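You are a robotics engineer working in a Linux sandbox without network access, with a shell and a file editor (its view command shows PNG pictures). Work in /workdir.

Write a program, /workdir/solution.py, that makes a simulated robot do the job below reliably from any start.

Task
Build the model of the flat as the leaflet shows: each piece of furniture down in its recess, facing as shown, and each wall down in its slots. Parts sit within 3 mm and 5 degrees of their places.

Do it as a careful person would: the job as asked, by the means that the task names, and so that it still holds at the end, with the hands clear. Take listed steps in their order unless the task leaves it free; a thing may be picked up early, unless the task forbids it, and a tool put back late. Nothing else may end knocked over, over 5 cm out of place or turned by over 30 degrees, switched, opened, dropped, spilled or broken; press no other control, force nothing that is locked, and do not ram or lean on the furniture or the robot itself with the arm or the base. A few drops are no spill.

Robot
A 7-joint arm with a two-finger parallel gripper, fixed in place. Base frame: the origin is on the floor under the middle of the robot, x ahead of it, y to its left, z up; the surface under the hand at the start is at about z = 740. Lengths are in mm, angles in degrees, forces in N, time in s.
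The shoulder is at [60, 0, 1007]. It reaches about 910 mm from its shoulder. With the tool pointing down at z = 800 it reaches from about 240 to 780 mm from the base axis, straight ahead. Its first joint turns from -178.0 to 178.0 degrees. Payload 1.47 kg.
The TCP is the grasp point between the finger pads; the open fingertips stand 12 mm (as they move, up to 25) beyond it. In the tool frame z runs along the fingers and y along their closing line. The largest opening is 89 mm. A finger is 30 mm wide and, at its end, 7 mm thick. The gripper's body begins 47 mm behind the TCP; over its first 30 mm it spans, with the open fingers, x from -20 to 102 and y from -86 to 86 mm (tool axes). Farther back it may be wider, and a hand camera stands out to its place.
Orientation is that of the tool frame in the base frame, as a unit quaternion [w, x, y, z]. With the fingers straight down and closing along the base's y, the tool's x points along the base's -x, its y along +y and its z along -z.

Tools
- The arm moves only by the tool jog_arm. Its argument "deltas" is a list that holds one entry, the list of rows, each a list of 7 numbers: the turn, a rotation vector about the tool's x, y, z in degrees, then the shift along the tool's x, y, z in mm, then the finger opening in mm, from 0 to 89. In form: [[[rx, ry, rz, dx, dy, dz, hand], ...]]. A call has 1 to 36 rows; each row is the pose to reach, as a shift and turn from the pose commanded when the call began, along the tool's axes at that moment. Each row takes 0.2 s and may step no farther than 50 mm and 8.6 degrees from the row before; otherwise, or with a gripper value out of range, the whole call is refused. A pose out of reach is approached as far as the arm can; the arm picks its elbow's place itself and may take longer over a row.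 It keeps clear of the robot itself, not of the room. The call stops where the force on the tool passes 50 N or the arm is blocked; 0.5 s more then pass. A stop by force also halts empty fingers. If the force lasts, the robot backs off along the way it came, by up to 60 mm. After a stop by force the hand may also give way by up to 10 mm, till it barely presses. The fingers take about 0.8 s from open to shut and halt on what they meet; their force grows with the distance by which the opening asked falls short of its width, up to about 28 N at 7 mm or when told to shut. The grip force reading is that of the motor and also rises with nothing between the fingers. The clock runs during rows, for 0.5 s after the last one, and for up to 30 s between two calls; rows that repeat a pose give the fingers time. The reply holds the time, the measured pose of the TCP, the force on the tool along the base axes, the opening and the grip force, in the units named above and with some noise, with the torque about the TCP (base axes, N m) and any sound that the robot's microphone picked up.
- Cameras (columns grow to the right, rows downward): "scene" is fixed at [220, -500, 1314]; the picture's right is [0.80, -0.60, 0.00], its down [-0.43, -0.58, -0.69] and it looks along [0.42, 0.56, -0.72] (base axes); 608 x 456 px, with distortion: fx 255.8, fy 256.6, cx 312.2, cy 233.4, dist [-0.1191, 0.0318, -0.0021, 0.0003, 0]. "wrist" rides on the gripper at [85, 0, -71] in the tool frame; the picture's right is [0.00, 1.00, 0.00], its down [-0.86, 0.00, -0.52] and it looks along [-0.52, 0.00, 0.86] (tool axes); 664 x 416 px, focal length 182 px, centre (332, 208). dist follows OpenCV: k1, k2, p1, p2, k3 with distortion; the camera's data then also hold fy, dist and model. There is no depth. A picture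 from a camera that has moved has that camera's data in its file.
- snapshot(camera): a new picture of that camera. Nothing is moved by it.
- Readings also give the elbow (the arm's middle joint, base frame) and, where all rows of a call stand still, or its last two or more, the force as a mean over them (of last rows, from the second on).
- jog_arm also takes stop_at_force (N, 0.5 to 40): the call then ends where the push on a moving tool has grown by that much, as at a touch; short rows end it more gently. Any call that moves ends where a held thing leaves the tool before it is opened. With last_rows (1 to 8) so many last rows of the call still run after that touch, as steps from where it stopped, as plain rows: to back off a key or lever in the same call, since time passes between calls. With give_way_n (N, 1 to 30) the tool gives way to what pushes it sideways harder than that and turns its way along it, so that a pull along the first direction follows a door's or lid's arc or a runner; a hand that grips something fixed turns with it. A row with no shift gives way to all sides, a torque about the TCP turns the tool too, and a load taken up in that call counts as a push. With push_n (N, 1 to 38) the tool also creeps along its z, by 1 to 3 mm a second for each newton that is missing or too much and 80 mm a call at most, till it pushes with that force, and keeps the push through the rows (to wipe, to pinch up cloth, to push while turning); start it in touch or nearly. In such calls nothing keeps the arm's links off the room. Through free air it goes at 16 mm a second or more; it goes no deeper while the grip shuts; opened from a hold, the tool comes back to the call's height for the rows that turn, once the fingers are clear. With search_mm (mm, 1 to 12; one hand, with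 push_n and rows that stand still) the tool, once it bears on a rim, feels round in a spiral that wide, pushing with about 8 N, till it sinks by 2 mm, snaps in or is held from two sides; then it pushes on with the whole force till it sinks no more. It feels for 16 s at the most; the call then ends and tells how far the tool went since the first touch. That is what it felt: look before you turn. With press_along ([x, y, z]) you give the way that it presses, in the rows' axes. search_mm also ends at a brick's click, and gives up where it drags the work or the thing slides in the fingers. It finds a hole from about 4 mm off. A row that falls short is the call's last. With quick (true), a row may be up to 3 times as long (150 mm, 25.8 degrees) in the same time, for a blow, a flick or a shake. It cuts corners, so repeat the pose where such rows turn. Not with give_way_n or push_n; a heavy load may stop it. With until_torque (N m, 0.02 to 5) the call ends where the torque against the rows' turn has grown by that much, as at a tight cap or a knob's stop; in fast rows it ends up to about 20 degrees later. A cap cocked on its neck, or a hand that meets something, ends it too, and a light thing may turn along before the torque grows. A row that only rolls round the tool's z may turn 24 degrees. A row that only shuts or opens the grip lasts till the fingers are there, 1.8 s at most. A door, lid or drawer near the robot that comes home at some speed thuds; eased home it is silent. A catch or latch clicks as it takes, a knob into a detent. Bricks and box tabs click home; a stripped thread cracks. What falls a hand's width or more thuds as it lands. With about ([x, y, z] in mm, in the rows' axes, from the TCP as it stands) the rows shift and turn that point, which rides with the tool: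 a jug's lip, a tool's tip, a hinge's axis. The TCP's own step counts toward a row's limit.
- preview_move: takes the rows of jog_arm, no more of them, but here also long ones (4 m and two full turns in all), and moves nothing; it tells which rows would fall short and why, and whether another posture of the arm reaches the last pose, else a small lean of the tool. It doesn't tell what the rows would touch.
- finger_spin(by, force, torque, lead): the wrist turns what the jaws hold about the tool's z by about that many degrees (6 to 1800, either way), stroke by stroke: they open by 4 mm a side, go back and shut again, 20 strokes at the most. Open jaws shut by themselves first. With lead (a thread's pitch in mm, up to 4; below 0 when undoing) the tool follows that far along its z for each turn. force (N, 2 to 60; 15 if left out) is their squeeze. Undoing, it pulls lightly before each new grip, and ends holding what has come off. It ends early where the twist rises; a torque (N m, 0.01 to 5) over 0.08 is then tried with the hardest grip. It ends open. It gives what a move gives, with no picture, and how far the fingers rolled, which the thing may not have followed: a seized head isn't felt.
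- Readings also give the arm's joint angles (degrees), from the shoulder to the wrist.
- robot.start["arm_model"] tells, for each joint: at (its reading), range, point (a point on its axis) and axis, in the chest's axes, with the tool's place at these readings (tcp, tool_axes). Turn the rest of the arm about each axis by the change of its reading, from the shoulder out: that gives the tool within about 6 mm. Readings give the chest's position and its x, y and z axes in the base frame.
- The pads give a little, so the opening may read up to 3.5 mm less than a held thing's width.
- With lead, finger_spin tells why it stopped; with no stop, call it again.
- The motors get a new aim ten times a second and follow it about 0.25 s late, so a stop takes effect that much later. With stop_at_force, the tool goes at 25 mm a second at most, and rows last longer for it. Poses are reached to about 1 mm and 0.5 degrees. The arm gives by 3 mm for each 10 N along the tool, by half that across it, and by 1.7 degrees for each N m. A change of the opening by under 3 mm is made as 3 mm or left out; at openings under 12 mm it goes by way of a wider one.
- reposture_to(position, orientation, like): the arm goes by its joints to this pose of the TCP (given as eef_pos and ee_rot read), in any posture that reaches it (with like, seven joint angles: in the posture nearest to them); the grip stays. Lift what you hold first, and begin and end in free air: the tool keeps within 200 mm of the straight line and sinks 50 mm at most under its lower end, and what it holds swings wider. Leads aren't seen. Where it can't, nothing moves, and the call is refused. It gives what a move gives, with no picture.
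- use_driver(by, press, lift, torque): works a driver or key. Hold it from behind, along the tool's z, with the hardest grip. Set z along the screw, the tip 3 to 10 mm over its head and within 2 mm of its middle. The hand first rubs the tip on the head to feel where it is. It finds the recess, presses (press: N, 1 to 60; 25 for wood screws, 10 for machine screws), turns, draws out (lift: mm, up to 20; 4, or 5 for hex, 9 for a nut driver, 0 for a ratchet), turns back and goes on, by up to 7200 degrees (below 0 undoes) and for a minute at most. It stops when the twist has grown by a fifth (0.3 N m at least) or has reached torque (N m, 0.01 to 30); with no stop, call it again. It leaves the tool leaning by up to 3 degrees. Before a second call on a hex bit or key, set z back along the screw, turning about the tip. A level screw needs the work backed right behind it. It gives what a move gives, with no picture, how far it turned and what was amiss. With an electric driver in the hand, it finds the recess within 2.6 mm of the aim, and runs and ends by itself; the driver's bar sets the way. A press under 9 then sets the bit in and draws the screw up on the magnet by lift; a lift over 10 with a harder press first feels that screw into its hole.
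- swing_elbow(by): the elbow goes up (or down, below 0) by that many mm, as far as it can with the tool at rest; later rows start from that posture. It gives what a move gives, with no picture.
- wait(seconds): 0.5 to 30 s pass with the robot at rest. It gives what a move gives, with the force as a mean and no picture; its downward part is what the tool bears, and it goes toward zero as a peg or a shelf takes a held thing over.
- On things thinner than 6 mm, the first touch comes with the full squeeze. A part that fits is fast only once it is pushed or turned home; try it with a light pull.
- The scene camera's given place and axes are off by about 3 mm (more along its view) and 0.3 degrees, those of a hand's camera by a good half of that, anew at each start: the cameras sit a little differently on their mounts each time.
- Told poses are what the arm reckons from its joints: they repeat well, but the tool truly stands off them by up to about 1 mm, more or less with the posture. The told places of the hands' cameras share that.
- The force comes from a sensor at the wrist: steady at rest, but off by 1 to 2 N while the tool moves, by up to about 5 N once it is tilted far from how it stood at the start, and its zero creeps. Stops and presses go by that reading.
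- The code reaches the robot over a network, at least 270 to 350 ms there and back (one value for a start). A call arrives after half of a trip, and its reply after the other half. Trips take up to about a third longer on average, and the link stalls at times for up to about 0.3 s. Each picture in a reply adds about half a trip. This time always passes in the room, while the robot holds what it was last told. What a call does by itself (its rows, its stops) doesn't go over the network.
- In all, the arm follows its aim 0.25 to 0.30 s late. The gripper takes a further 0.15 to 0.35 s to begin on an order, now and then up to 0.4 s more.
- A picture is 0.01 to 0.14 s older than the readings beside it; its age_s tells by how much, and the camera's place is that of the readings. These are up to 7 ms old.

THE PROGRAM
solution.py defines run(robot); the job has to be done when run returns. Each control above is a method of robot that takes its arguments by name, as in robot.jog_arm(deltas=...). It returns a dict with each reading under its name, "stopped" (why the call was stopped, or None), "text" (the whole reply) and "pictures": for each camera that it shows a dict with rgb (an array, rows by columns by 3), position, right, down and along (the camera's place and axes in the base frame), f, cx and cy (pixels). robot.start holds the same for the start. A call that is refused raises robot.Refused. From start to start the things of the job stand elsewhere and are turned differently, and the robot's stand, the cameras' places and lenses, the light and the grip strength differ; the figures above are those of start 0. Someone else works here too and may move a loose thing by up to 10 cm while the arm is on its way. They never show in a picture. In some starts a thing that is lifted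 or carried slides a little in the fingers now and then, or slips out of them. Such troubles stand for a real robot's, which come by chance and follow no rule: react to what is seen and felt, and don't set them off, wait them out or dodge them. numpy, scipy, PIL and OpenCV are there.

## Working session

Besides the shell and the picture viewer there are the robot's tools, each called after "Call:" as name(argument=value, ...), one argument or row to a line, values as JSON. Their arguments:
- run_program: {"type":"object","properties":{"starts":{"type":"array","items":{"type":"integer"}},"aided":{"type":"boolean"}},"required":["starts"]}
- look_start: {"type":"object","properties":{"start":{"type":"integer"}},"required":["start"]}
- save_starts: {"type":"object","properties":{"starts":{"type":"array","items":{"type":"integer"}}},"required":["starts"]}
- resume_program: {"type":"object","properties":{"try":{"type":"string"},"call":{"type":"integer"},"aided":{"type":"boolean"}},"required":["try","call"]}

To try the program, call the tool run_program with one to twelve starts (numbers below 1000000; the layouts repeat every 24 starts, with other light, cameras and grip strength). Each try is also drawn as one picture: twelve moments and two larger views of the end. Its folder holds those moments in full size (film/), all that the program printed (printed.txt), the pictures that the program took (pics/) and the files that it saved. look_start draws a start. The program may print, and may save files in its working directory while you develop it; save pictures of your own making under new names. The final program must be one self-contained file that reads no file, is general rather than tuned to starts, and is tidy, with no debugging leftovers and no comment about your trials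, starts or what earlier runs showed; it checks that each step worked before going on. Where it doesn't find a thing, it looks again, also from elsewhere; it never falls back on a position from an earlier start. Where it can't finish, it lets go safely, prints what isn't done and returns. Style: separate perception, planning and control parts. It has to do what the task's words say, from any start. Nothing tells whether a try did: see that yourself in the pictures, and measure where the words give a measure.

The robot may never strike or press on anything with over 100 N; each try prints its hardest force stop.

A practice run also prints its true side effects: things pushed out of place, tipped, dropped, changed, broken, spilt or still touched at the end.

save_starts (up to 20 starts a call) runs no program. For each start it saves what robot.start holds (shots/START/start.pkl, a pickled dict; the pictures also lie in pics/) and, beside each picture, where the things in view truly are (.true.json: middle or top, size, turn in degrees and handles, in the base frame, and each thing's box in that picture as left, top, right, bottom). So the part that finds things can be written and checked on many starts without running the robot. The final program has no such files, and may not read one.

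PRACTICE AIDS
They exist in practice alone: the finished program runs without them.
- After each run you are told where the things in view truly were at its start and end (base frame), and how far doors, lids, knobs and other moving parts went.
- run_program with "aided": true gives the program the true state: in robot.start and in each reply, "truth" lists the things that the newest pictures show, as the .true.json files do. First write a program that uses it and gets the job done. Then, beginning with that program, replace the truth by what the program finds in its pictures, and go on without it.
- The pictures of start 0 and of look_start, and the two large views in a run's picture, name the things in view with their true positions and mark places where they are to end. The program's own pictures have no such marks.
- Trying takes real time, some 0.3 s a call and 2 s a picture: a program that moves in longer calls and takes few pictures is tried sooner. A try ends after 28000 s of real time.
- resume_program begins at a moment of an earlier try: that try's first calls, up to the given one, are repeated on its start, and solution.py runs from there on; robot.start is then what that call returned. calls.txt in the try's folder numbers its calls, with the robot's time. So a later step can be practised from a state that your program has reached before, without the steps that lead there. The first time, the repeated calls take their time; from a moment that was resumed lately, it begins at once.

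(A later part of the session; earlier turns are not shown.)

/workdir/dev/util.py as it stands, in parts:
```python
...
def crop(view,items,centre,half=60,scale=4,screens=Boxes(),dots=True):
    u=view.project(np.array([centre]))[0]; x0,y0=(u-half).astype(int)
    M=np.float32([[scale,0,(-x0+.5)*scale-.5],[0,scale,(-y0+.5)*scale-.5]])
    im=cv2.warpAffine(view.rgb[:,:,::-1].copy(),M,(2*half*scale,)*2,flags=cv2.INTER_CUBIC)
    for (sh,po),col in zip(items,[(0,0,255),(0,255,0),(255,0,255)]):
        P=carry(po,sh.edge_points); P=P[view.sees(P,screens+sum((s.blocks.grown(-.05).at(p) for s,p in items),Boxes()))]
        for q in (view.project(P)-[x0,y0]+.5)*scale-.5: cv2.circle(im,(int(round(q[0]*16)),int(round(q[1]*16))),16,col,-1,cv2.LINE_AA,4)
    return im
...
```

View /workdir/runs/069_start129/film.png

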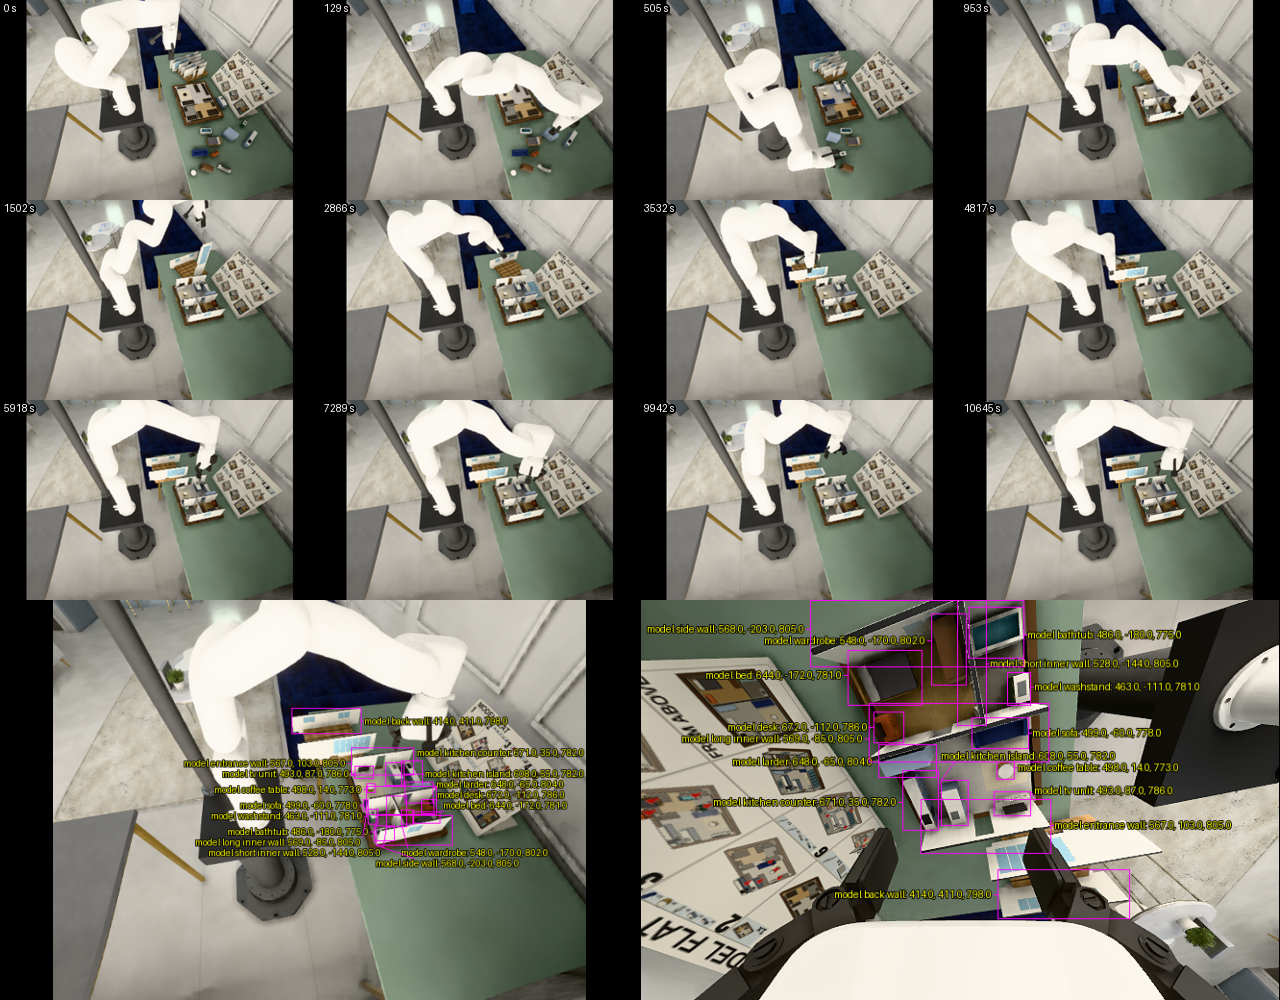

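```bash
cd /workdir; cmp solution.py /tmp/solution_final_c.py && echo same; wc -l solution.py src/*.py; ls runs | tail -20; ls runs/069_start129; ls runs/069_start129/film
```

```text
same
  2761 solution.py
   178 src/a_geometry.py
   123 src/b_kit.py
   123 src/b_parts.py
    41 src/b_zhand.py
   223 src/c_vision.py
   222 src/d_finding.py
   105 src/d_scene.py
   253 src/d_spotting.py
   175 src/d_tumbled.py
   581 src/e_planning.py
   112 src/f_control.py
   658 src/g_job.py
  5555 total
067_start121
067_start122
067_start123
067_start124
067_start125
067_start126
067_start136
068_start118
069_start127
069_start128
069_start129
069_start130
069_start131
069_start132
069_start133
069_start134
069_start135
069_start137
069_start138
069_start139
calls.txt
film
film.png
pics
printed.txt
solution.py
00_0s.png
01_129s.png
02_505s.png
03_953s.png
04_1502s.png
05_2866s.png
06_3532s.png
07_4817s.png
08_5918s.png
09_7289s.png
10_9942s.png
11_10645s.png
```

```bash
cd /workdir; cat src/g_job.py
```

```text
# ======================================================================================
# The job: getting about and looking
# ======================================================================================

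SURFACE_HEIGHT = 740.0
SURVEY_SPOTS = [(-330, 0), (90, 200), (290, 130), (480, 130), (480, -100), (290, -100), (100, -150)]
FURTHER_SPOTS = [(400, 330), (-500, -100), (-500, 150), (-330, 300), (-100, -170), (-80, 190), (560, 20), (380, 20)]


class Scout:
    """Moves the hand about the table and keeps the scene up to date."""

    def __init__(self, arm):
        self.arm, self.scene, self.tone, self.hold = arm, None, None, None
        self.faced, self.fallen, self.searches, self.alarms = set(), set(), Counter(), []

    def load(self):
        """What the hand carries, in the tool's frame."""
        return Boxes() if self.hold is None else self.hold.part.shape.blocks.at(self.hold.pose)

    def travel(self, goal, unsure=Boxes()):
        """Tells whether there was a way to the goal. An arm with its elbow out swings in another
        way than foreseen, so its way is planned anew once it has risen."""
        arm = self.arm
        legs = route(arm.aim, arm.joints, goal, hand_boxes(arm.opening) + self.load(), self.scene.obstacles(), unsure)
        for k, (straight, pose) in enumerate(legs or []):
            if not (arm.go(pose) if straight else arm.reposture(pose)):
                raise Trouble(f"the arm stopped on its way: {arm.stopped}")
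            if straight and k < len(legs) - 1 and abs(arm.joints[2]) > 20 and self.travel(goal, unsure):
                break
        return legs is not None

    def look(self):
        view = self.arm.look()
        self.tone = balance(view, self.tone)
        return view

    def look_at(self, points, distance, wish, *without):
        """A view of the points, or None where there is no place to look from."""
        unsure = self.scene.unsure()
        for tool in itertools.islice(lookouts(points, distance, self.scene, wish, self.arm.joints, *without), 8):
            if self.travel(tool, unsure):
                return self.look()
        return None

    def look_down_on(self, spots, distance=290):
        """Views of these places on the table, or of what stands there."""
        views = [self.look_at(carry(self.scene.table, [[x, y, 0]]), distance, from_above)
                 or self.look_at(carry(self.scene.table, [[x, y, 95]]), distance - 70, from_above) for x, y in spots]
        return [view for view in views if view is not None]

    def look_round(self, point, part):
        """Near views of a part about this point, from three sides."""
        wishes = [from_side((self.scene.table @ turn(z=yaw))[:3, 0], 35) for yaw in (30, 150, 270)]
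        views = [self.look_at(point[None], 260 if part.is_wall else 170, wish, part) for wish in wishes]
        return [view for view in views if view is not None]

    def find_the_plate(self):
        """Starts the scene with the plate's and the leaflet's rough poses. Gives the view that shows them."""
        height = SURFACE_HEIGHT - TABLE_TOP
        for camera, swing in [("scene", 0), ("wrist", 0), ("scene", 50), ("wrist", -50), ("wrist", -50)]:
            goal = turn(z=swing) @ self.arm.aim
            if swing and posture(goal) is not None:
                self.arm.reposture(goal)
            view = self.arm.look(camera)
            match, plate = find_plate(view, height)
            if match > 0.65:
                self.tone = table_tone(view, plate)
                balance(view, self.tone)
                self.scene = Scene(plate, plate, find_leaflet([view], plate))
                return view
        raise Trouble("the plate isn't to be seen")

    def feel_the_plate(self):
        """The height of the plate's top, from a touch with the shut fingers."""
        spot = carry(self.scene.plate, [-30, 0, tip_reach(0)])
        tool = tool_pose(spot, np.degrees(np.arctan2(spot[1], spot[0])))
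        self.arm.set_opening(0)
        height = None
        if self.travel(raised(tool, 70)):
            if self.arm.lower(raised(tool, 12)) and not self.arm.lower(raised(tool, -12), 1.5, 3):
                height = self.arm.pose[2, 3] - tip_reach(0)
            self.arm.go(raised(tool, 70))
        self.arm.set_opening(WIDEST)
        return height

    def calibrate(self, overview):
        """Looks at the plate from all round, for its pose and for the camera's on the hand."""
        scene, views = self.scene, []
        for yaw, slant, distance in [(180, 25, 270), (250, 30, 230), (290, 10, 280), (0, 25, 260), (90, 10, 230)]:
            wish = from_side((scene.plate @ turn(z=yaw))[:3, 0], slant)
            views.append(self.look_at(scene.plate[None, :3, 3], distance, wish))
        views = [view for view in views if view is not None]
        self.tone = np.median([table_tone(view, scene.plate) for view in views], axis=0)
        for view in views:
            self.tone = balance(view, self.tone)
        _, rough = max((find_plate(view, scene.plate[2, 3]) for view in views[::2]), key=lambda found: found[0])
        scene.plate = fit_pose(PLATE, rough, views, [0.01, 0.01, 3, 8, 8, 0.01], windows=(8, 6, 4, 2)).pose
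        scene.leaflet = find_leaflet([overview] + views, scene.plate)
        fits = [(view, fit_pose(PLATE, scene.plate, [view], [1, 1, 1, 5, 5, 5])) for view in views]
        fits = [(view, fit) for view, fit in fits if fit.count > 200 and fit.share > 0.7]
        if len(fits) < 2:
            raise Trouble("the plate doesn't look as the leaflet shows")
        height = self.feel_the_plate()
        self.arm.mount, scene.plate = calibrate_mount(
            [view for view, _ in fits], [inverse(view.pose) @ fit.pose for view, fit in fits], height)
        log("mount", untwist(self.arm.mount), len(fits), "felt", height, "plate", untwist(scene.plate)[2:], "leaflet", untwist(inverse(scene.plate) @ scene.leaflet)[2:5])
        scene.table = scene.plate
        for view in views:
            view.pose = view.told @ self.arm.mount
        scene.flooring = see_flooring(views, scene.plate)
        return views

    def survey(self):
        views = self.calibrate(self.find_the_plate())
        scene = self.scene
        for spots in (SURVEY_SPOTS, FURTHER_SPOTS):
            if len(scene.loose) < len(PARTS):
                views += self.look_down_on(spots)
                if scene.rack is None:
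                    self.note_the_rack(views)
                spot(FURNITURE, views, scene, WHOLE_TABLE)
        scene.surveyed = True
        log("missing", [p.name for p in PARTS if p not in scene.loose])

    def check_the_plate(self):
        x, y, _ = carry(inverse(self.scene.table), self.scene.plate[:3, 3])
        views = self.look_down_on([(x - 80, y), (x + 80, y)], 310)
        if views:
            self.scene.plate = find_moved_plate(views, self.scene)

    def note_the_rack(self, views):
        """Finds the rack, and which wall stands where in it."""
        scene = self.scene
        sighting = find_rack(views, scene, WHOLE_TABLE, RACK_ROWS)
        if sighting is None or sighting.score < 0.55:
            return
        scene.rack = sighting.pose
        sides = [self.look_at(carry(scene.rack, [[0, 30 * side, 100]]), 220, from_side(side * scene.rack[:3, 1], 25))
                 for side in (1, -1)]
        scene.racked = sort_walls(WALLS, scene.rack, RACK_ROWS, views + [view for view in sides if view])
        for part, place in scene.racked.items():
            scene.note(part, scene.rack @ place)
        log("walls", [(p.name[:5], *np.round(untwist(scene.racked[p])[[2, 4]]).tolist()) for p in WALLS])

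    def find_the_rack_again(self, views, area):
        scene = self.scene
        rows = [(part.shape.size[0], scene.racked[part][1, 3]) for part in scene.in_rack()]
        sighting = find_rack(views, scene, area, rows) if rows else None
        if sighting is None or sighting.score < 0.6:
            return
        there, here = (examine_rack(pose, rows, views, scene).score for pose in (sighting.pose, scene.rack))
        if there > here + 0.1:
            rack = sighting.pose
            if rack[:3, 0] @ scene.rack[:3, 0] < 0:
                rack = rack @ shift(y=2 * np.mean(rows, axis=0)[1]) @ turn(z=180)
            for part in scene.in_rack():
                (scene.note if part in scene.loose else scene.lose)(part, rack @ scene.racked[part])
            scene.rack = rack

    def find_in_rack(self, part, views):
        """Tells whether a wall stands in its row of the rack."""
        scene = self.scene
        if part not in scene.racked:
            return False
        sighting = examine_row(part.shape, scene.rack @ scene.racked[part], views, scene.screens(part))
        log("  in rack", untwist(inverse(scene.rack @ scene.racked[part]) @ sighting.pose), sighting.edges, sighting.colours)
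        if sighting.edges > 0.55 and sighting.colours > 0.7:
            scene.note(part, sighting.pose)
        return part in scene.loose

    def find_fallen(self, part, views, area):
        """Looks for a part that may lie anyhow, and makes sure of it from nearby."""
        scene, last_pose = self.scene, self.scene.lost.get(part, self.scene.plate)
        for point in Evidence(part, views, scene).places(area, 2):
            if not part.is_wall:
                scene.lose(part, shift(*point) @ shift(*-part.shape.hull.centres[0]))
            near = sorted(views, key=lambda view: np.linalg.norm(view.eye - point))[:2]
            near += self.look_round(point + (40 if part.is_wall else 10) * UP, part)
            sighting = spot_fallen(part, point, last_pose, near, scene)
            if sighting is not None:
                scene.note(part, sighting.pose)
                for other in [] if part.is_wall else scene.seated_near(part, 20):
                    self.confirm(other, near)
                return

    def seek(self, part):
        """Looks for a part: round where it was last seen, then all over the table."""
        scene, views = self.scene, []
        x, y, _ = carry(inverse(scene.table), scene.lost.get(part, scene.plate)[:3, 3])
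        self.faced.discard(part)
        self.searches[part] += 1
        for spots, area in [([(x - 50, y + 30), (x + 50, y - 50)], (x - 220, x + 220, y - 220, y + 220)),
                            ([(0, 0)] + SURVEY_SPOTS, WHOLE_TABLE), (FURTHER_SPOTS, WHOLE_TABLE)]:
            views += self.look_down_on(spots, 250)
            if not views:
                continue
            if part.is_wall and scene.rack is None:
                self.note_the_rack(views)
            elif part.is_wall and not self.find_in_rack(part, views):
                self.find_the_rack_again(views, area)
                self.find_in_rack(part, views)
            elif not part.is_wall and part not in self.fallen:
                spot([part], views, scene, area)
            if part not in scene.loose and (part in self.fallen or area is WHOLE_TABLE):
                self.fallen.add(part)
                self.find_fallen(part, views, area)
            if part in scene.loose:
                log("  found again", part.name, untwist(scene.loose[part]))
                del self.searches[part]
                return
        raise Trouble(f"the {part.name} isn't to be found")

    def sight(self, part, views):
        """Fits a loose part to fresh views. Tells whether the last of them shows it."""
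        scene = self.scene
        pose, screens = scene.loose[part], scene.screens(part)
        if part.is_wall:
            sighting = examine(part.shape, pose, views, screens, STANDING, (10, 6, 4, 2, 1.5))
        elif scene.on_table(part, pose):
            sighting = examine(part.shape, pose, views[-1:], screens)
        else:
            sighting = examine(part.shape, pose, views, screens, NEARLY)
        log("  sight", untwist(inverse(scene.loose[part]) @ sighting.pose), sighting.edges, sighting.colours)
        if sighting.merit < 0.3 and sighting.edges < 0.7:
            return False
        if len(views) > 1 and not (part.is_wall or part.handles or len(part.turns) > 1):
            same, other = (examine(part.shape, spun(part.shape, sighting.pose, yaw), views, screens)
                           for yaw in (0, 180))
            log("  ways", same.score, other.score)
            sighting = other if other.score > same.score + 0.03 else sighting
        moved = displacement(part.shape, scene.loose[part], sighting.pose)
        scene.note(part, sighting.pose)
        if moved > 10:
            raise Trouble(f"the {part.name} isn't quite where it was")
        return True

    def check_surroundings(self, view):
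        """Looks for pieces that are gone. One that was missed from here but found in its place is just dim."""
        scene = self.scene
        dim = [pose for pose, eye in self.alarms if np.linalg.norm(view.eye - eye) < 30]
        gone = [part for part in FURNITURE if part in scene.loose and has_gone(part, scene, view)
                and all(apart(scene.loose[part], pose)[0] > 5 for pose in dim)]
        for part in gone:
            self.alarms.append((scene.loose[part], view.eye))
            scene.lose(part, scene.loose[part])
        if gone:
            raise Trouble(f"the {gone[0].name} has been moved")

    def confirm(self, part, views):
        """Whether the views show a part still seated. If not, the scene is put right."""
        scene = self.scene
        seat = scene.plate @ scene.seated[part]
        sighting, down = examine_seat(part, seat, views, scene)
        if sighting.pixels <= 200 or down and sighting.edges > 0.55:
            return True
        views = views[-3:] + self.look_round(carry(seat, part.shape.size[2] * UP), part)
        sighting, down = examine_seat(part, seat, views, scene)
        if sighting.edges < 0.6:
            fallen = spot_fallen(part, carry(seat, part.shape.hull.centres[0]), seat, views, scene)
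            if fallen and fallen.edges > sighting.edges + 0.12 and displacement(part.shape, fallen.pose, seat) > 8:
                sighting, down = fallen, False
        if not down:
            (scene.note if sighting.merit > 0.45 else scene.lose)(part, sighting.pose)
            self.fallen.add(part)
        return down

    def check_facing(self, part):
        """Tells the front of a plain cabinet, and which end is up, by its handles."""
        scene, (end, front, top), height = self.scene, part.shape.high, part.handles[0][1]
        plain = []
        for side in (-1, 1):
            pose = scene.loose[part]
            face = carry(pose, [[x, side * (front + 1), z] for x in (-end, end) for z in (height - 28, height + 8)])
            view = self.look_at(face, 170, squarely_from(side * pose[:3, 1]), part)
            if view is None or not self.sight(part, [view]):
                continue
            shown = handles_show(part, scene.loose[part], view, scene.screens(part))
            log("  handles", side, shown)
            if shown is not None and shown[0] > 5:
< truncated lines 283-341 >
            views = self.come_over(move)
        if not arm.lower(scene.loose[part] @ move.approach):
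            self.blame(move, f"the hand met something at the {part.name}")
        return views

    def blame(self, move, message):
        """Gives up a way of taking hold. The part is looked for anew, and another way preferred."""
        scene, part = self.scene, move.part
        scene.lose(part, {**scene.lost, **scene.loose}[part])
        scene.mishaps.append(scene.lost[part] @ move.approach)
        raise Trouble(message)

    def pick(self, move):
        arm, scene, part = self.arm, self.scene, move.part
        views = self.reach_for(move)
        arm.set_opening(move.width - 9)
        log("  grip", arm.opening, "of", move.width, arm.force, "tilt", 180 - lean(arm.pose), move.grip[:3, 3])
        self.origin, screens = scene.loose[part], scene.screens(part)
        if part in scene.in_rack() and lean(self.origin) < 1:
            scene.racked[part] = inverse(scene.rack) @ self.origin
        scene.lose(part, self.origin)
        if not -4 < arm.opening - move.width < 2.5 + 0.5 * move.skew:
            self.blame(move, f"the fingers missed the {part.name}")
        if move.rescues_wall:
            view, in_hand = self.look(), inverse(move.grip)
        elif move.skew > 1:
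            stood = inverse(arm.pose) @ self.origin
            arm.follow(line(arm.aim, raised(arm.aim, 15), 5) + [raised(arm.aim, 15)] * 3)
            view = self.look()
            in_hand = turned_pose(part, [stood, squared(stood, part)], view, screens)
        else:
            view = self.look()
            in_hand = squared(inverse(view.tool) @ gripped_pose(part, self.origin, views + [view], screens), part)
        scene.forget(part)
        self.hold, self.move, self.setbacks = Hold(part, in_hand, arm.opening, view, screens), move, 0
        if not arm.go(raised(arm.aim, 45), step=12):
            raise Trouble(f"lifting the {part.name} failed: {arm.stopped}")
        if not move.rescues_wall:
            self.check_hold()

    def withdraw(self):
        """Opens a little, rises or backs clear of everything and opens wide. A finger that may
        lie under a part is drawn out first."""
        arm, things = self.arm, self.scene.obstacles()
        if arm.ask < arm.opening - 3:
            arm.set_opening(arm.opening + 7)
        self.hold = None
        if abs(arm.aim[2, 1]) > 0.5:
            arm.lower(arm.aim @ shift(z=-45))
        ways = [shift(*distance * way) @ arm.aim for way in (UP, -arm.aim[:3, 2]) for distance in range(0, 151, 10)]
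        hand = hand_boxes(arm.opening) + hand_boxes(WIDEST)
        clear = next((pose for pose in ways if hand.at(pose).gap(things, 25) > 20), raised(arm.aim, 150))
        if clear is not ways[0]:
            arm.go(clear, step=15)
        arm.set_opening(WIDEST)

    def check_hold(self):
        """A view, in which the held part has been seen in the fingers."""
        view = self.look()
        if not self.hold.update(view, self.scene.screens()):
            self.setbacks += 1
            raise Trouble(f"the {self.hold.part.name} doesn't sit well in the fingers")
        return view

    def take_aim(self):
        """The plate's pose as the hand's camera sees it from here."""
        view, scene = self.check_hold(), self.scene
        plate = locate_plate([view], scene, self.load().at(view.tool))
        if plate is None:
            raise Trouble("the plate isn't where it was")
        scene.plate = level(plate, scene.plate[2, 3])
        return plate

    def insert(self, seat, depth):
        """Lowers the held part into this pose, giving way to the rim. Tells whether it got in."""
        arm, tool = self.arm, seat @ inverse(self.hold.pose)

        def height():
            return (arm.pose - tool)[2, 3]

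        arm.follow(line(arm.aim, raised(tool, depth + HOVER), 3) + [raised(tool, depth + HOVER)] * 2)
        hanging, give = arm.force, np.zeros(3)
        for _ in range(5):
            arm.lower(shift(*give) @ raised(tool, -4), 1.3, 5)
            touch = height()
            log("  insert", round(touch, 1), untwist(inverse(seat) @ arm.pose @ self.hold.pose), arm.force - hanging)
            if touch < 1.2:
                return True
            arm.follow([shift(*give) @ raised(tool, touch - 2)] * 4)
            push = (arm.force - hanging) * [1, 1, 0]
            log("  press", round(height(), 1), arm.force - hanging)
            if touch - height() < 0.7 and (np.linalg.norm(push) < 1 or height() < depth - 3.5):
                break
            give = np.clip(give + np.clip(push / 4, -0.7, 0.7), -1.5, 1.5)
            arm.follow([shift(*give) @ raised(tool, height() + 0.3)] * 2)
        if height() < depth - 3.5:
            return True
        arm.go(raised(arm.aim, HOVER + max(0, depth - height())), step=3)
        return False

    def feel_way_in(self, find_seat, depth):
        """Tries the seat, and then places a little to each side of it."""
        for along, across in NUDGES:
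            seat, sideways = find_seat(), unit(self.arm.aim[:3, 1] * [1, 1, 0])
            if self.insert(shift(*(along * np.cross(sideways, UP) + across * sideways)) @ seat, depth):
                return
        raise Trouble(f"the {self.hold.part.name} doesn't go in")

    def seat(self):
        arm, scene, part, seat = self.arm, self.scene, self.move.part, self.move.seat
        side, height = way_in(part, seat, scene)

        def above(plate, up):
            return plate @ shift(*side, part.depth + up) @ seat @ inverse(self.hold.pose)

        if not self.travel(above(scene.plate, height)):
            raise Trouble(f"there is no way to the {part.name}'s place")
        plate = self.take_aim()
        if not (arm.go(above(plate, height)) and arm.lower(above(plate, HOVER))):
            raise Trouble(f"the {part.name} met something on its way down")
        self.feel_way_in(lambda: self.take_aim() @ seat, part.depth)
        scene.seated[part] = seat
        self.withdraw()
        self.check_seat(part)

    def check_seat(self, part):
        scene, seat = self.scene, self.scene.plate @ self.scene.seated[part]
        if part.is_wall:
            outward = seat[:3, 1] * np.sign((seat - scene.plate)[:3, 3] @ seat[:3, 1])
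            view = self.look_at(carry(seat, [[0, 0, 85]]), 220, either_side(outward, 35), part)
        else:
            view = self.look()
        if view is not None and not self.confirm(part, [view]):
            raise Trouble(f"the {part.name} isn't down in its place")

    def put_down(self, goal):
        arm, scene, part = self.arm, self.scene, self.hold.part
        if not self.travel(raised(goal @ inverse(self.hold.pose), 45)):
            raise Trouble(f"there is no way to put the {part.name} down")
        view = self.look()
        self.hold.update(view, scene.screens())
        if self.setbacks < 2:
            self.check_surroundings(view)
        tool = goal @ inverse(self.hold.pose)
        arm.go(raised(tool, 45))
        if arm.lower(raised(tool, 6)):
            arm.lower(raised(tool, -6), 1.5)
        log("  put down", untwist(inverse(goal) @ arm.pose @ self.hold.pose))
        scene.note(part, goal)
        self.withdraw()

    def put_in_rack(self, place):
        """Lowers the held wall into a row, however it hangs, and lets it settle between the pads."""
        arm, scene, part = self.arm, self.scene, self.hold.part
        tool, height = place @ inverse(self.hold.pose), 70
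        if not self.travel(raised(tool, height)):
            raise Trouble("there is no way to the rack")
        for across in (0, 1.2, -1.2, 2.4, -2.4, 3.6, -3.6, 0):
            arm.go(raised(tool @ shift(y=across), height + 3), step=3)
            arm.lower(raised(tool @ shift(y=across), -3), 3)
            height = (arm.pose - tool)[2, 3]
            log("  rack", across, round(height, 1), arm.force)
            if height < RACK_DEPTH - 4:
                break
        arm.set_opening(self.move.width + 6)
        scene.lose(part, place)
        scene.racked.pop(part, None)
        if lean(place) < 1:
            scene.racked[part] = inverse(scene.rack) @ place
        self.withdraw()

    def put_back(self):
        scene, move = self.scene, self.move
        if move.part.is_wall:
            self.put_in_rack(move.goal if move.rescues_wall else scene.rack @ scene.racked[move.part])
        else:
            self.put_down(self.origin)

    def drag(self, drag):
        """Draws a lying wall along under the fingertips. It is looked for anew afterwards."""
        arm, scene, part, touch = self.arm, self.scene, drag.part, drag.stops[0]
        arm.set_opening(drag.opening)
        scene.lose(part, scene.loose[part])
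        if not (self.travel(raised(touch, 40)) and arm.lower(raised(touch, 15))):
            raise Trouble(f"there is no way to the {part.name}")
        if arm.lower(raised(touch, -5), 1.5, 3):
            raise Trouble(f"the {part.name} isn't under the fingers")
        log("  touch", (arm.pose - touch)[2, 3], arm.force)
        if arm.wipe(drag.stops, 7):
            scene.lose(part, drag.goal)
        log("  dragged", (arm.pose - drag.stops[-1])[:3, 3], arm.force, arm.opening)
        self.withdraw()

    def make_room(self, part):
        """Marks a wall that hems a piece in to go back to the rack, or else has the part looked for anew."""
        scene = self.scene
        walls = [other for other in scene.seated_near(part, 120) if other.is_wall]
        if walls and not any(other.is_wall for other in [part, *scene.astray()]):
            scene.note(walls[0], scene.poses()[walls[0]])
        else:
            self.give_ups[part] += 1
            scene.lose(part, scene.loose[part])

    def choose_move(self, part):
        """What to pick up next for this part's sake. Whatever lies about on the model goes first."""
        scene = self.scene
        for other in [other for other in scene.lost if not self.searches[other]]:
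            self.attempt(self.seek, other)
        move = plan_tidying([other for other in scene.astray() if other is not part or part.is_wall], scene)
        if move is None:
            if part not in scene.loose:
                self.seek(part)
                return self.choose_move(part)
            if part.handles and part not in self.faced and lean(scene.loose[part]) < 3:
                self.check_facing(part)
            upright = part in scene.in_rack() if part.is_wall else lean(scene.loose[part]) < 3
            move = plan_next(part, scene, upright and (part in self.faced or not part.handles))
        if move is None:
            self.make_room(part)
            raise Trouble(f"the {part.name} can't be reached")
        log("  move", move.part.name, *(["drag aside"] if isinstance(move, Drag) else ["seat" if move.seat is not None else "aside", round(move.cost, 1)]))
        return move

    def step(self, part):
        """Does the next thing that brings this part nearer to its seat."""
        if self.hold is None:
            move = self.choose_move(part)
            if isinstance(move, Drag):
                self.drag(move)
                return
            self.pick(move)
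        if self.move.rescues_wall:
            self.put_in_rack(self.move.goal)
            self.inspect(list(self.scene.seated))
        elif self.setbacks >= 2:
            self.put_back()
            self.check_the_plate()
        elif self.move.seat is None:
            self.put_down(self.move.goal)
        else:
            self.seat()

    def recover(self):
        """After a step that failed: gets the hand clear, and finds out whether it still holds."""
        arm, scene = self.arm, self.scene
        if self.hold is not None:
            arm.rest(4)
            if arm.opening > min(self.hold.opening, self.move.width) - 3:
                self.setbacks += 1
                underside = self.load().at(arm.aim).corners()[:, 2].min()
                arm.go(raised(arm.aim, max(0, scene.plate[2, 3] + 30 - underside)), step=12)
                return
            scene.lose(self.hold.part, arm.pose @ self.hold.pose)
            self.fallen.add(self.hold.part)
        self.withdraw()

    def let_go(self):
        """Sets down what the hand still holds, where it was taken from or else where it is."""
        if self.hold is not None:
            self.setbacks = 2
            self.attempt(self.put_back)
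        if self.hold is not None:
            self.attempt(self.arm.lower, raised(self.arm.aim, -250))
            self.scene.lose(self.hold.part, self.arm.pose @ self.hold.pose)
            self.attempt(self.withdraw)

    def attempt(self, action, *arguments):
        """Tells whether the action went through."""
        try:
            action(*arguments)
            return True
        except (Trouble, self.arm.robot.Refused, ValueError, LookupError) as trouble:
            print(f"Setback: {trouble}")
            log("TROUBLE", trouble if isinstance(trouble, Trouble) else __import__("traceback").format_exc())
            return False

    def install(self, parts):
        """Works on the first part that isn't seated, till each is seated or has been given up."""
        attempts = Counter()
        while waiting := [part for part in parts if part not in self.scene.seated and attempts[part] < ATTEMPTS
                          and self.searches[part] + self.give_ups[part] < SEARCHES]:
            attempts[waiting[0]] += 1
            log(waiting[0].name)
            if not self.attempt(self.step, waiting[0]) and not self.attempt(self.recover):
                self.attempt(self.recover)
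        self.let_go()

    def inspect(self, parts):
        """Looks at the model from all round, for parts that aren't down in their places."""
        scene, centre = self.scene, carry(self.scene.plate, [[0, 0, 90]])
        wishes = [from_side((scene.plate @ turn(z=yaw))[:3, 0], 30) for yaw in (215, 325)] + [from_above]
        views = [view for view in (self.look_at(centre, 240, wish) for wish in wishes) if view is not None]
        for part in parts:
            if views and part in scene.seated:
                log(part.name)
                self.confirm(part, views)

    def build(self):
        home = self.arm.aim
        if not self.attempt(self.survey):
            if self.scene is not None:
                self.travel(home, self.scene.unsure())
            self.survey()
        for parts, new in [(FURNITURE, FURNITURE), (PARTS, WALLS)]:
            for _ in range(2):
                self.install(parts)
                self.attempt(self.inspect, new)
                if all(part in self.scene.seated for part in parts):
                    break


def run(robot):
    builder = Builder(Arm(robot))
    builder.attempt(builder.build)
    builder.let_go()
    left = [part.name for part in PARTS if builder.scene is None or part not in builder.scene.seated]
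    print("Not in place: " + ", ".join(left) if left else "The flat is built.")
```

```bash
cd /workdir; cat runs/069_start129/printed.txt; ls runs/069_start127/film; python3 - <<'E'
from PIL import Image
import glob
ims=[]
for s in [127,128,130,131,132,133,134,135,137,138,139]:
    f=sorted(glob.glob(f'runs/069_start{s}/film/*.png'))
    print(s,f[-1],Image.open(f[-1]).size, Image.open(f'runs/069_start{s}/film.png').size)
E
```

```text
Setback: the part slipped out of the fingers
Setback: the fingers missed the balcony wall
Setback: the arm stopped on its way: stopped in row 6: the force on the tool passed its limit at 60 N (the readings are from after the stop); the commanded pose is now the measured one
Setback: the fingers missed the balcony wall
Setback: the balcony wall isn't to be found
Setback: the part slipped out of the fingers
Setback: the part slipped out of the fingers
Setback: the balcony wall isn't to be found
Not in place: balcony wall, back wall
00_0s.png
01_36s.png
02_60s.png
03_124s.png
04_177s.png
05_223s.png
06_311s.png
07_388s.png
08_538s.png
09_749s.png
10_831s.png
11_964s.png
127 runs/069_start127/film/11_964s.png (640, 400) (1280, 1000)
128 runs/069_start128/film/11_1128s.png (640, 400) (1280, 1000)
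130 runs/069_start130/film/11_1156s.png (640, 400) (1280, 1000)
131 runs/069_start131/film/11_944s.png (640, 400) (1280, 1000)
132 runs/069_start132/film/11_1076s.png (640, 400) (1280, 1000)
133 runs/069_start133/film/11_1058s.png (640, 400) (1280, 1000)
134 runs/069_start134/film/11_950s.png (640, 400) (1280, 1000)
135 runs/069_start135/film/11_982s.png (640, 400) (1280, 1000)
137 runs/069_start137/film/11_1076s.png (640, 400) (1280, 1000)
138 runs/069_start138/film/11_1823s.png (640, 400) (1280, 1000)
139 runs/069_start139/film/11_1064s.png (640, 400) (1280, 1000)
```

```bash
cd /workdir; python3 - <<'E'
from PIL import Image, ImageDraw
import glob
ss=[127,128,130,131,132,133,134,135,137,138,139]
W,H=640,400
for name,sub in (('a',ss[:6]),('b',ss[6:])):
    M=Image.new('RGB',(W*3,H*2),'white')
    for i,s in enumerate(sub):
        im=Image.open(f'runs/069_start{s}/film.png').convert('RGB')
        # right large end view
        c=im.crop((640,600,1280,1000))
        ImageDraw.Draw(c).text((5,380),str(s),fill='red')
        M.paste(c,((i%3)*W,(i//3)*H))
    M.save(f'/tmp/ends_{name}.png')
E
```

```text
(no output)
```

View /tmp/ends_a.png

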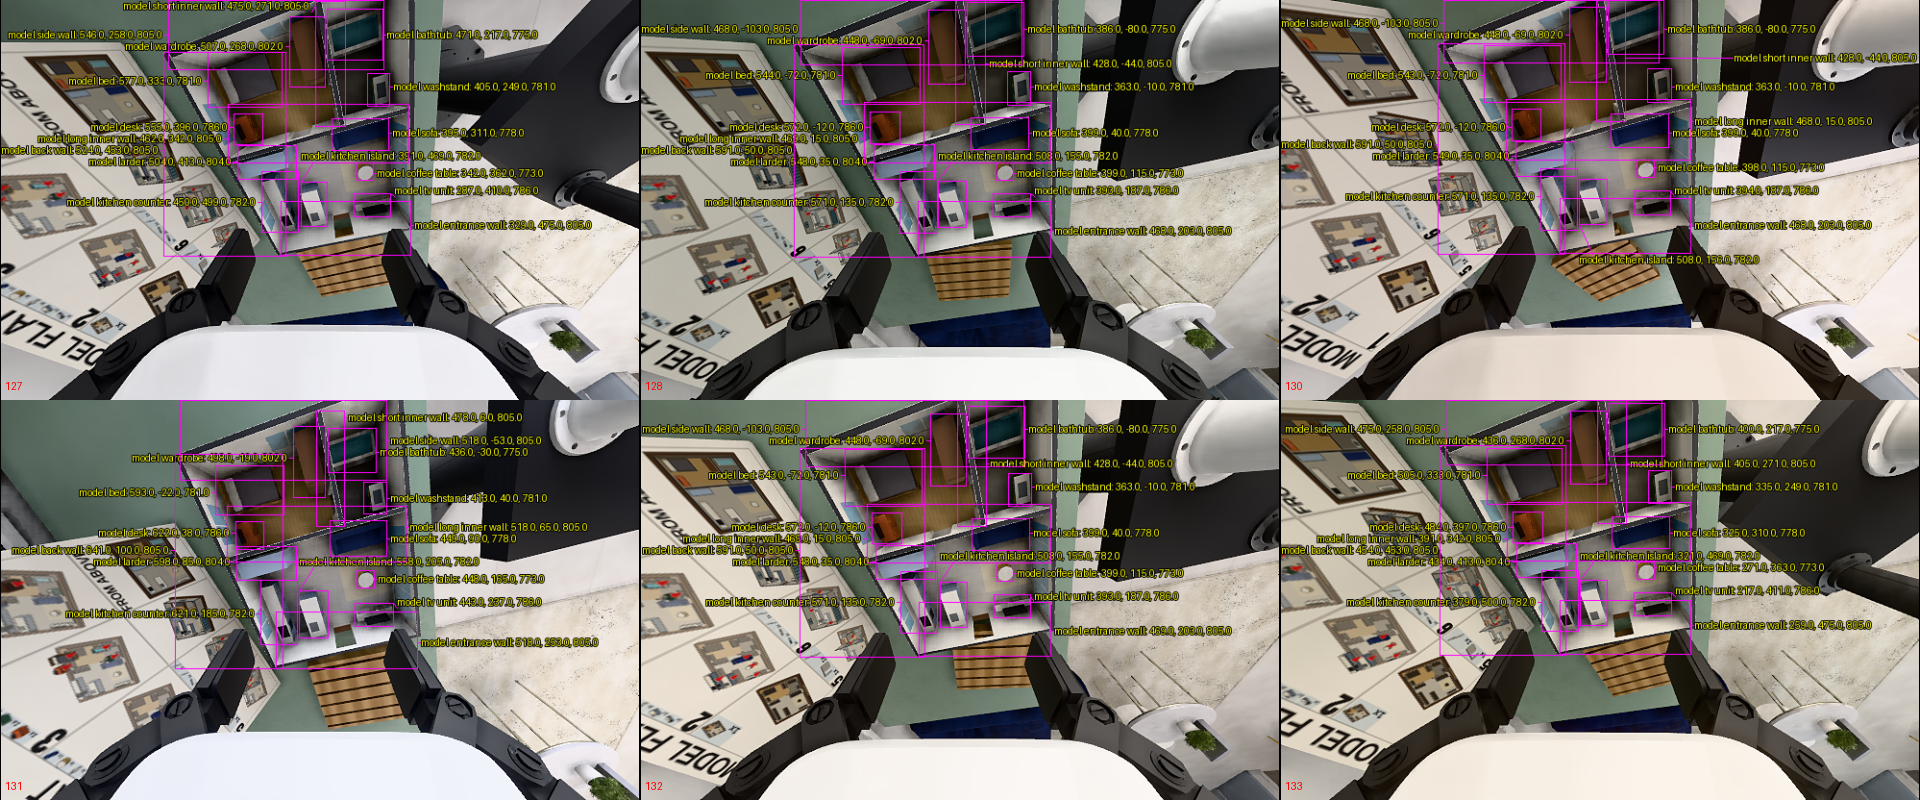

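View /tmp/ends_b.png

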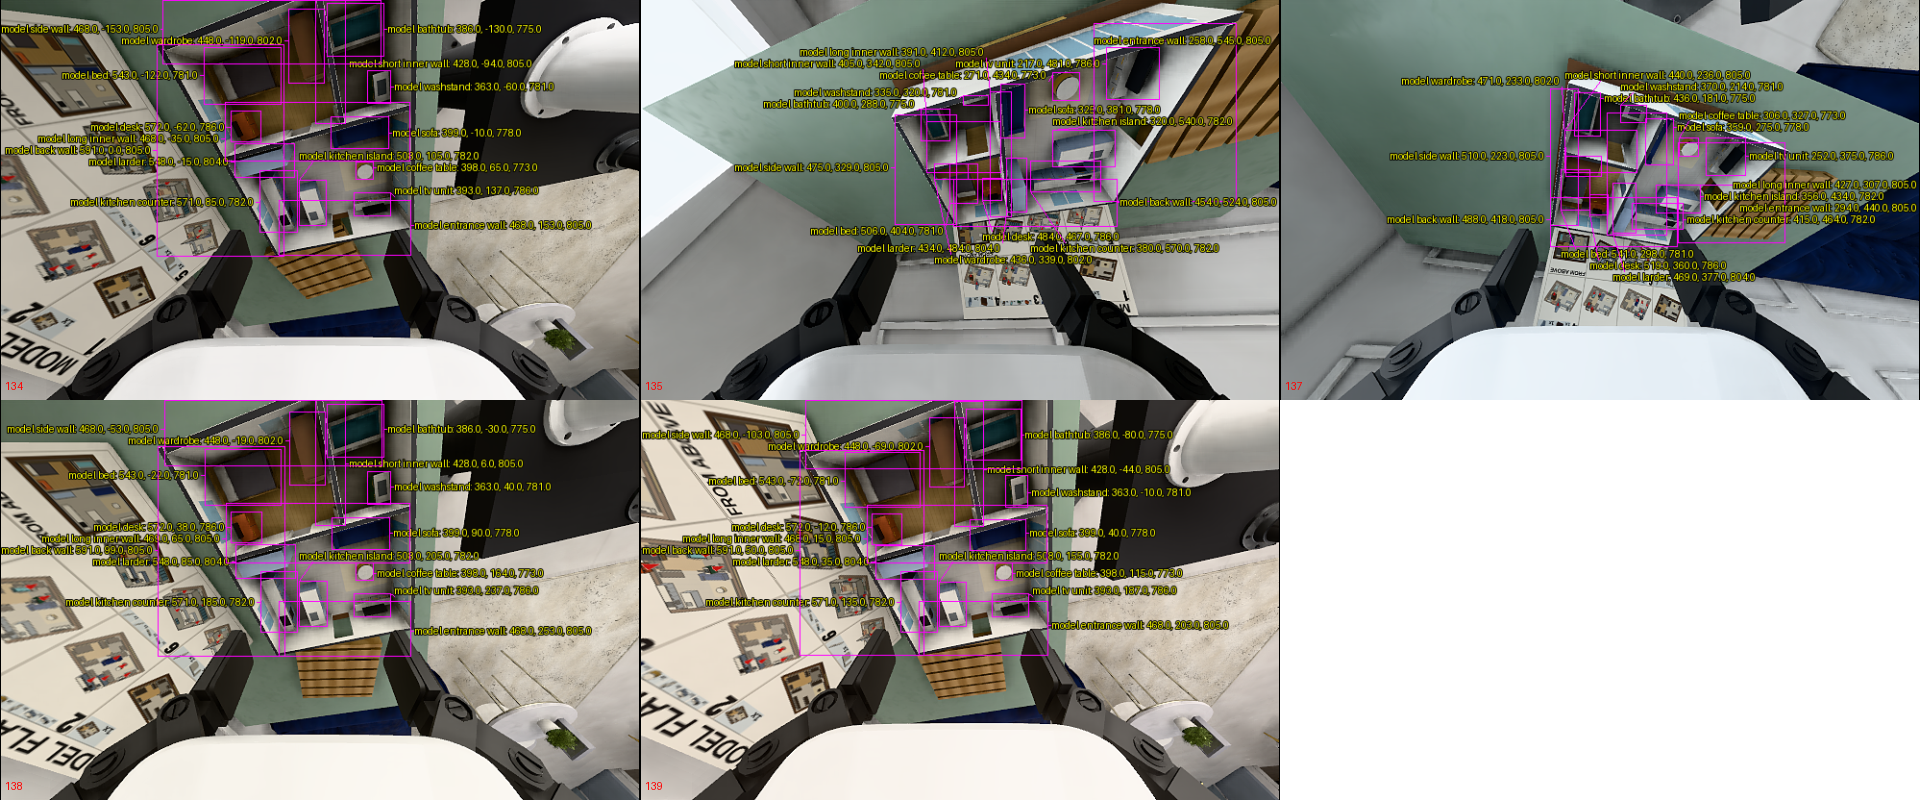

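```bash
cd /workdir; python3 - <<'E'
from PIL import Image, ImageDraw
import glob
ss=[127,128,130,131,132,133,134,135,137,138,139,129]
W,H=640,400
M=Image.new('RGB',(W*3,H*4),'white')
for i,s in enumerate(ss):
    im=Image.open(sorted(glob.glob(f'runs/069_start{s}/film/*.png'))[-1]).convert('RGB')
    ImageDraw.Draw(im).text((5,380),str(s),fill='red')
    M.paste(im,((i%3)*W,(i//3)*H))
M.save('/tmp/ends_c.png')
E
```

```text
(no output)
```

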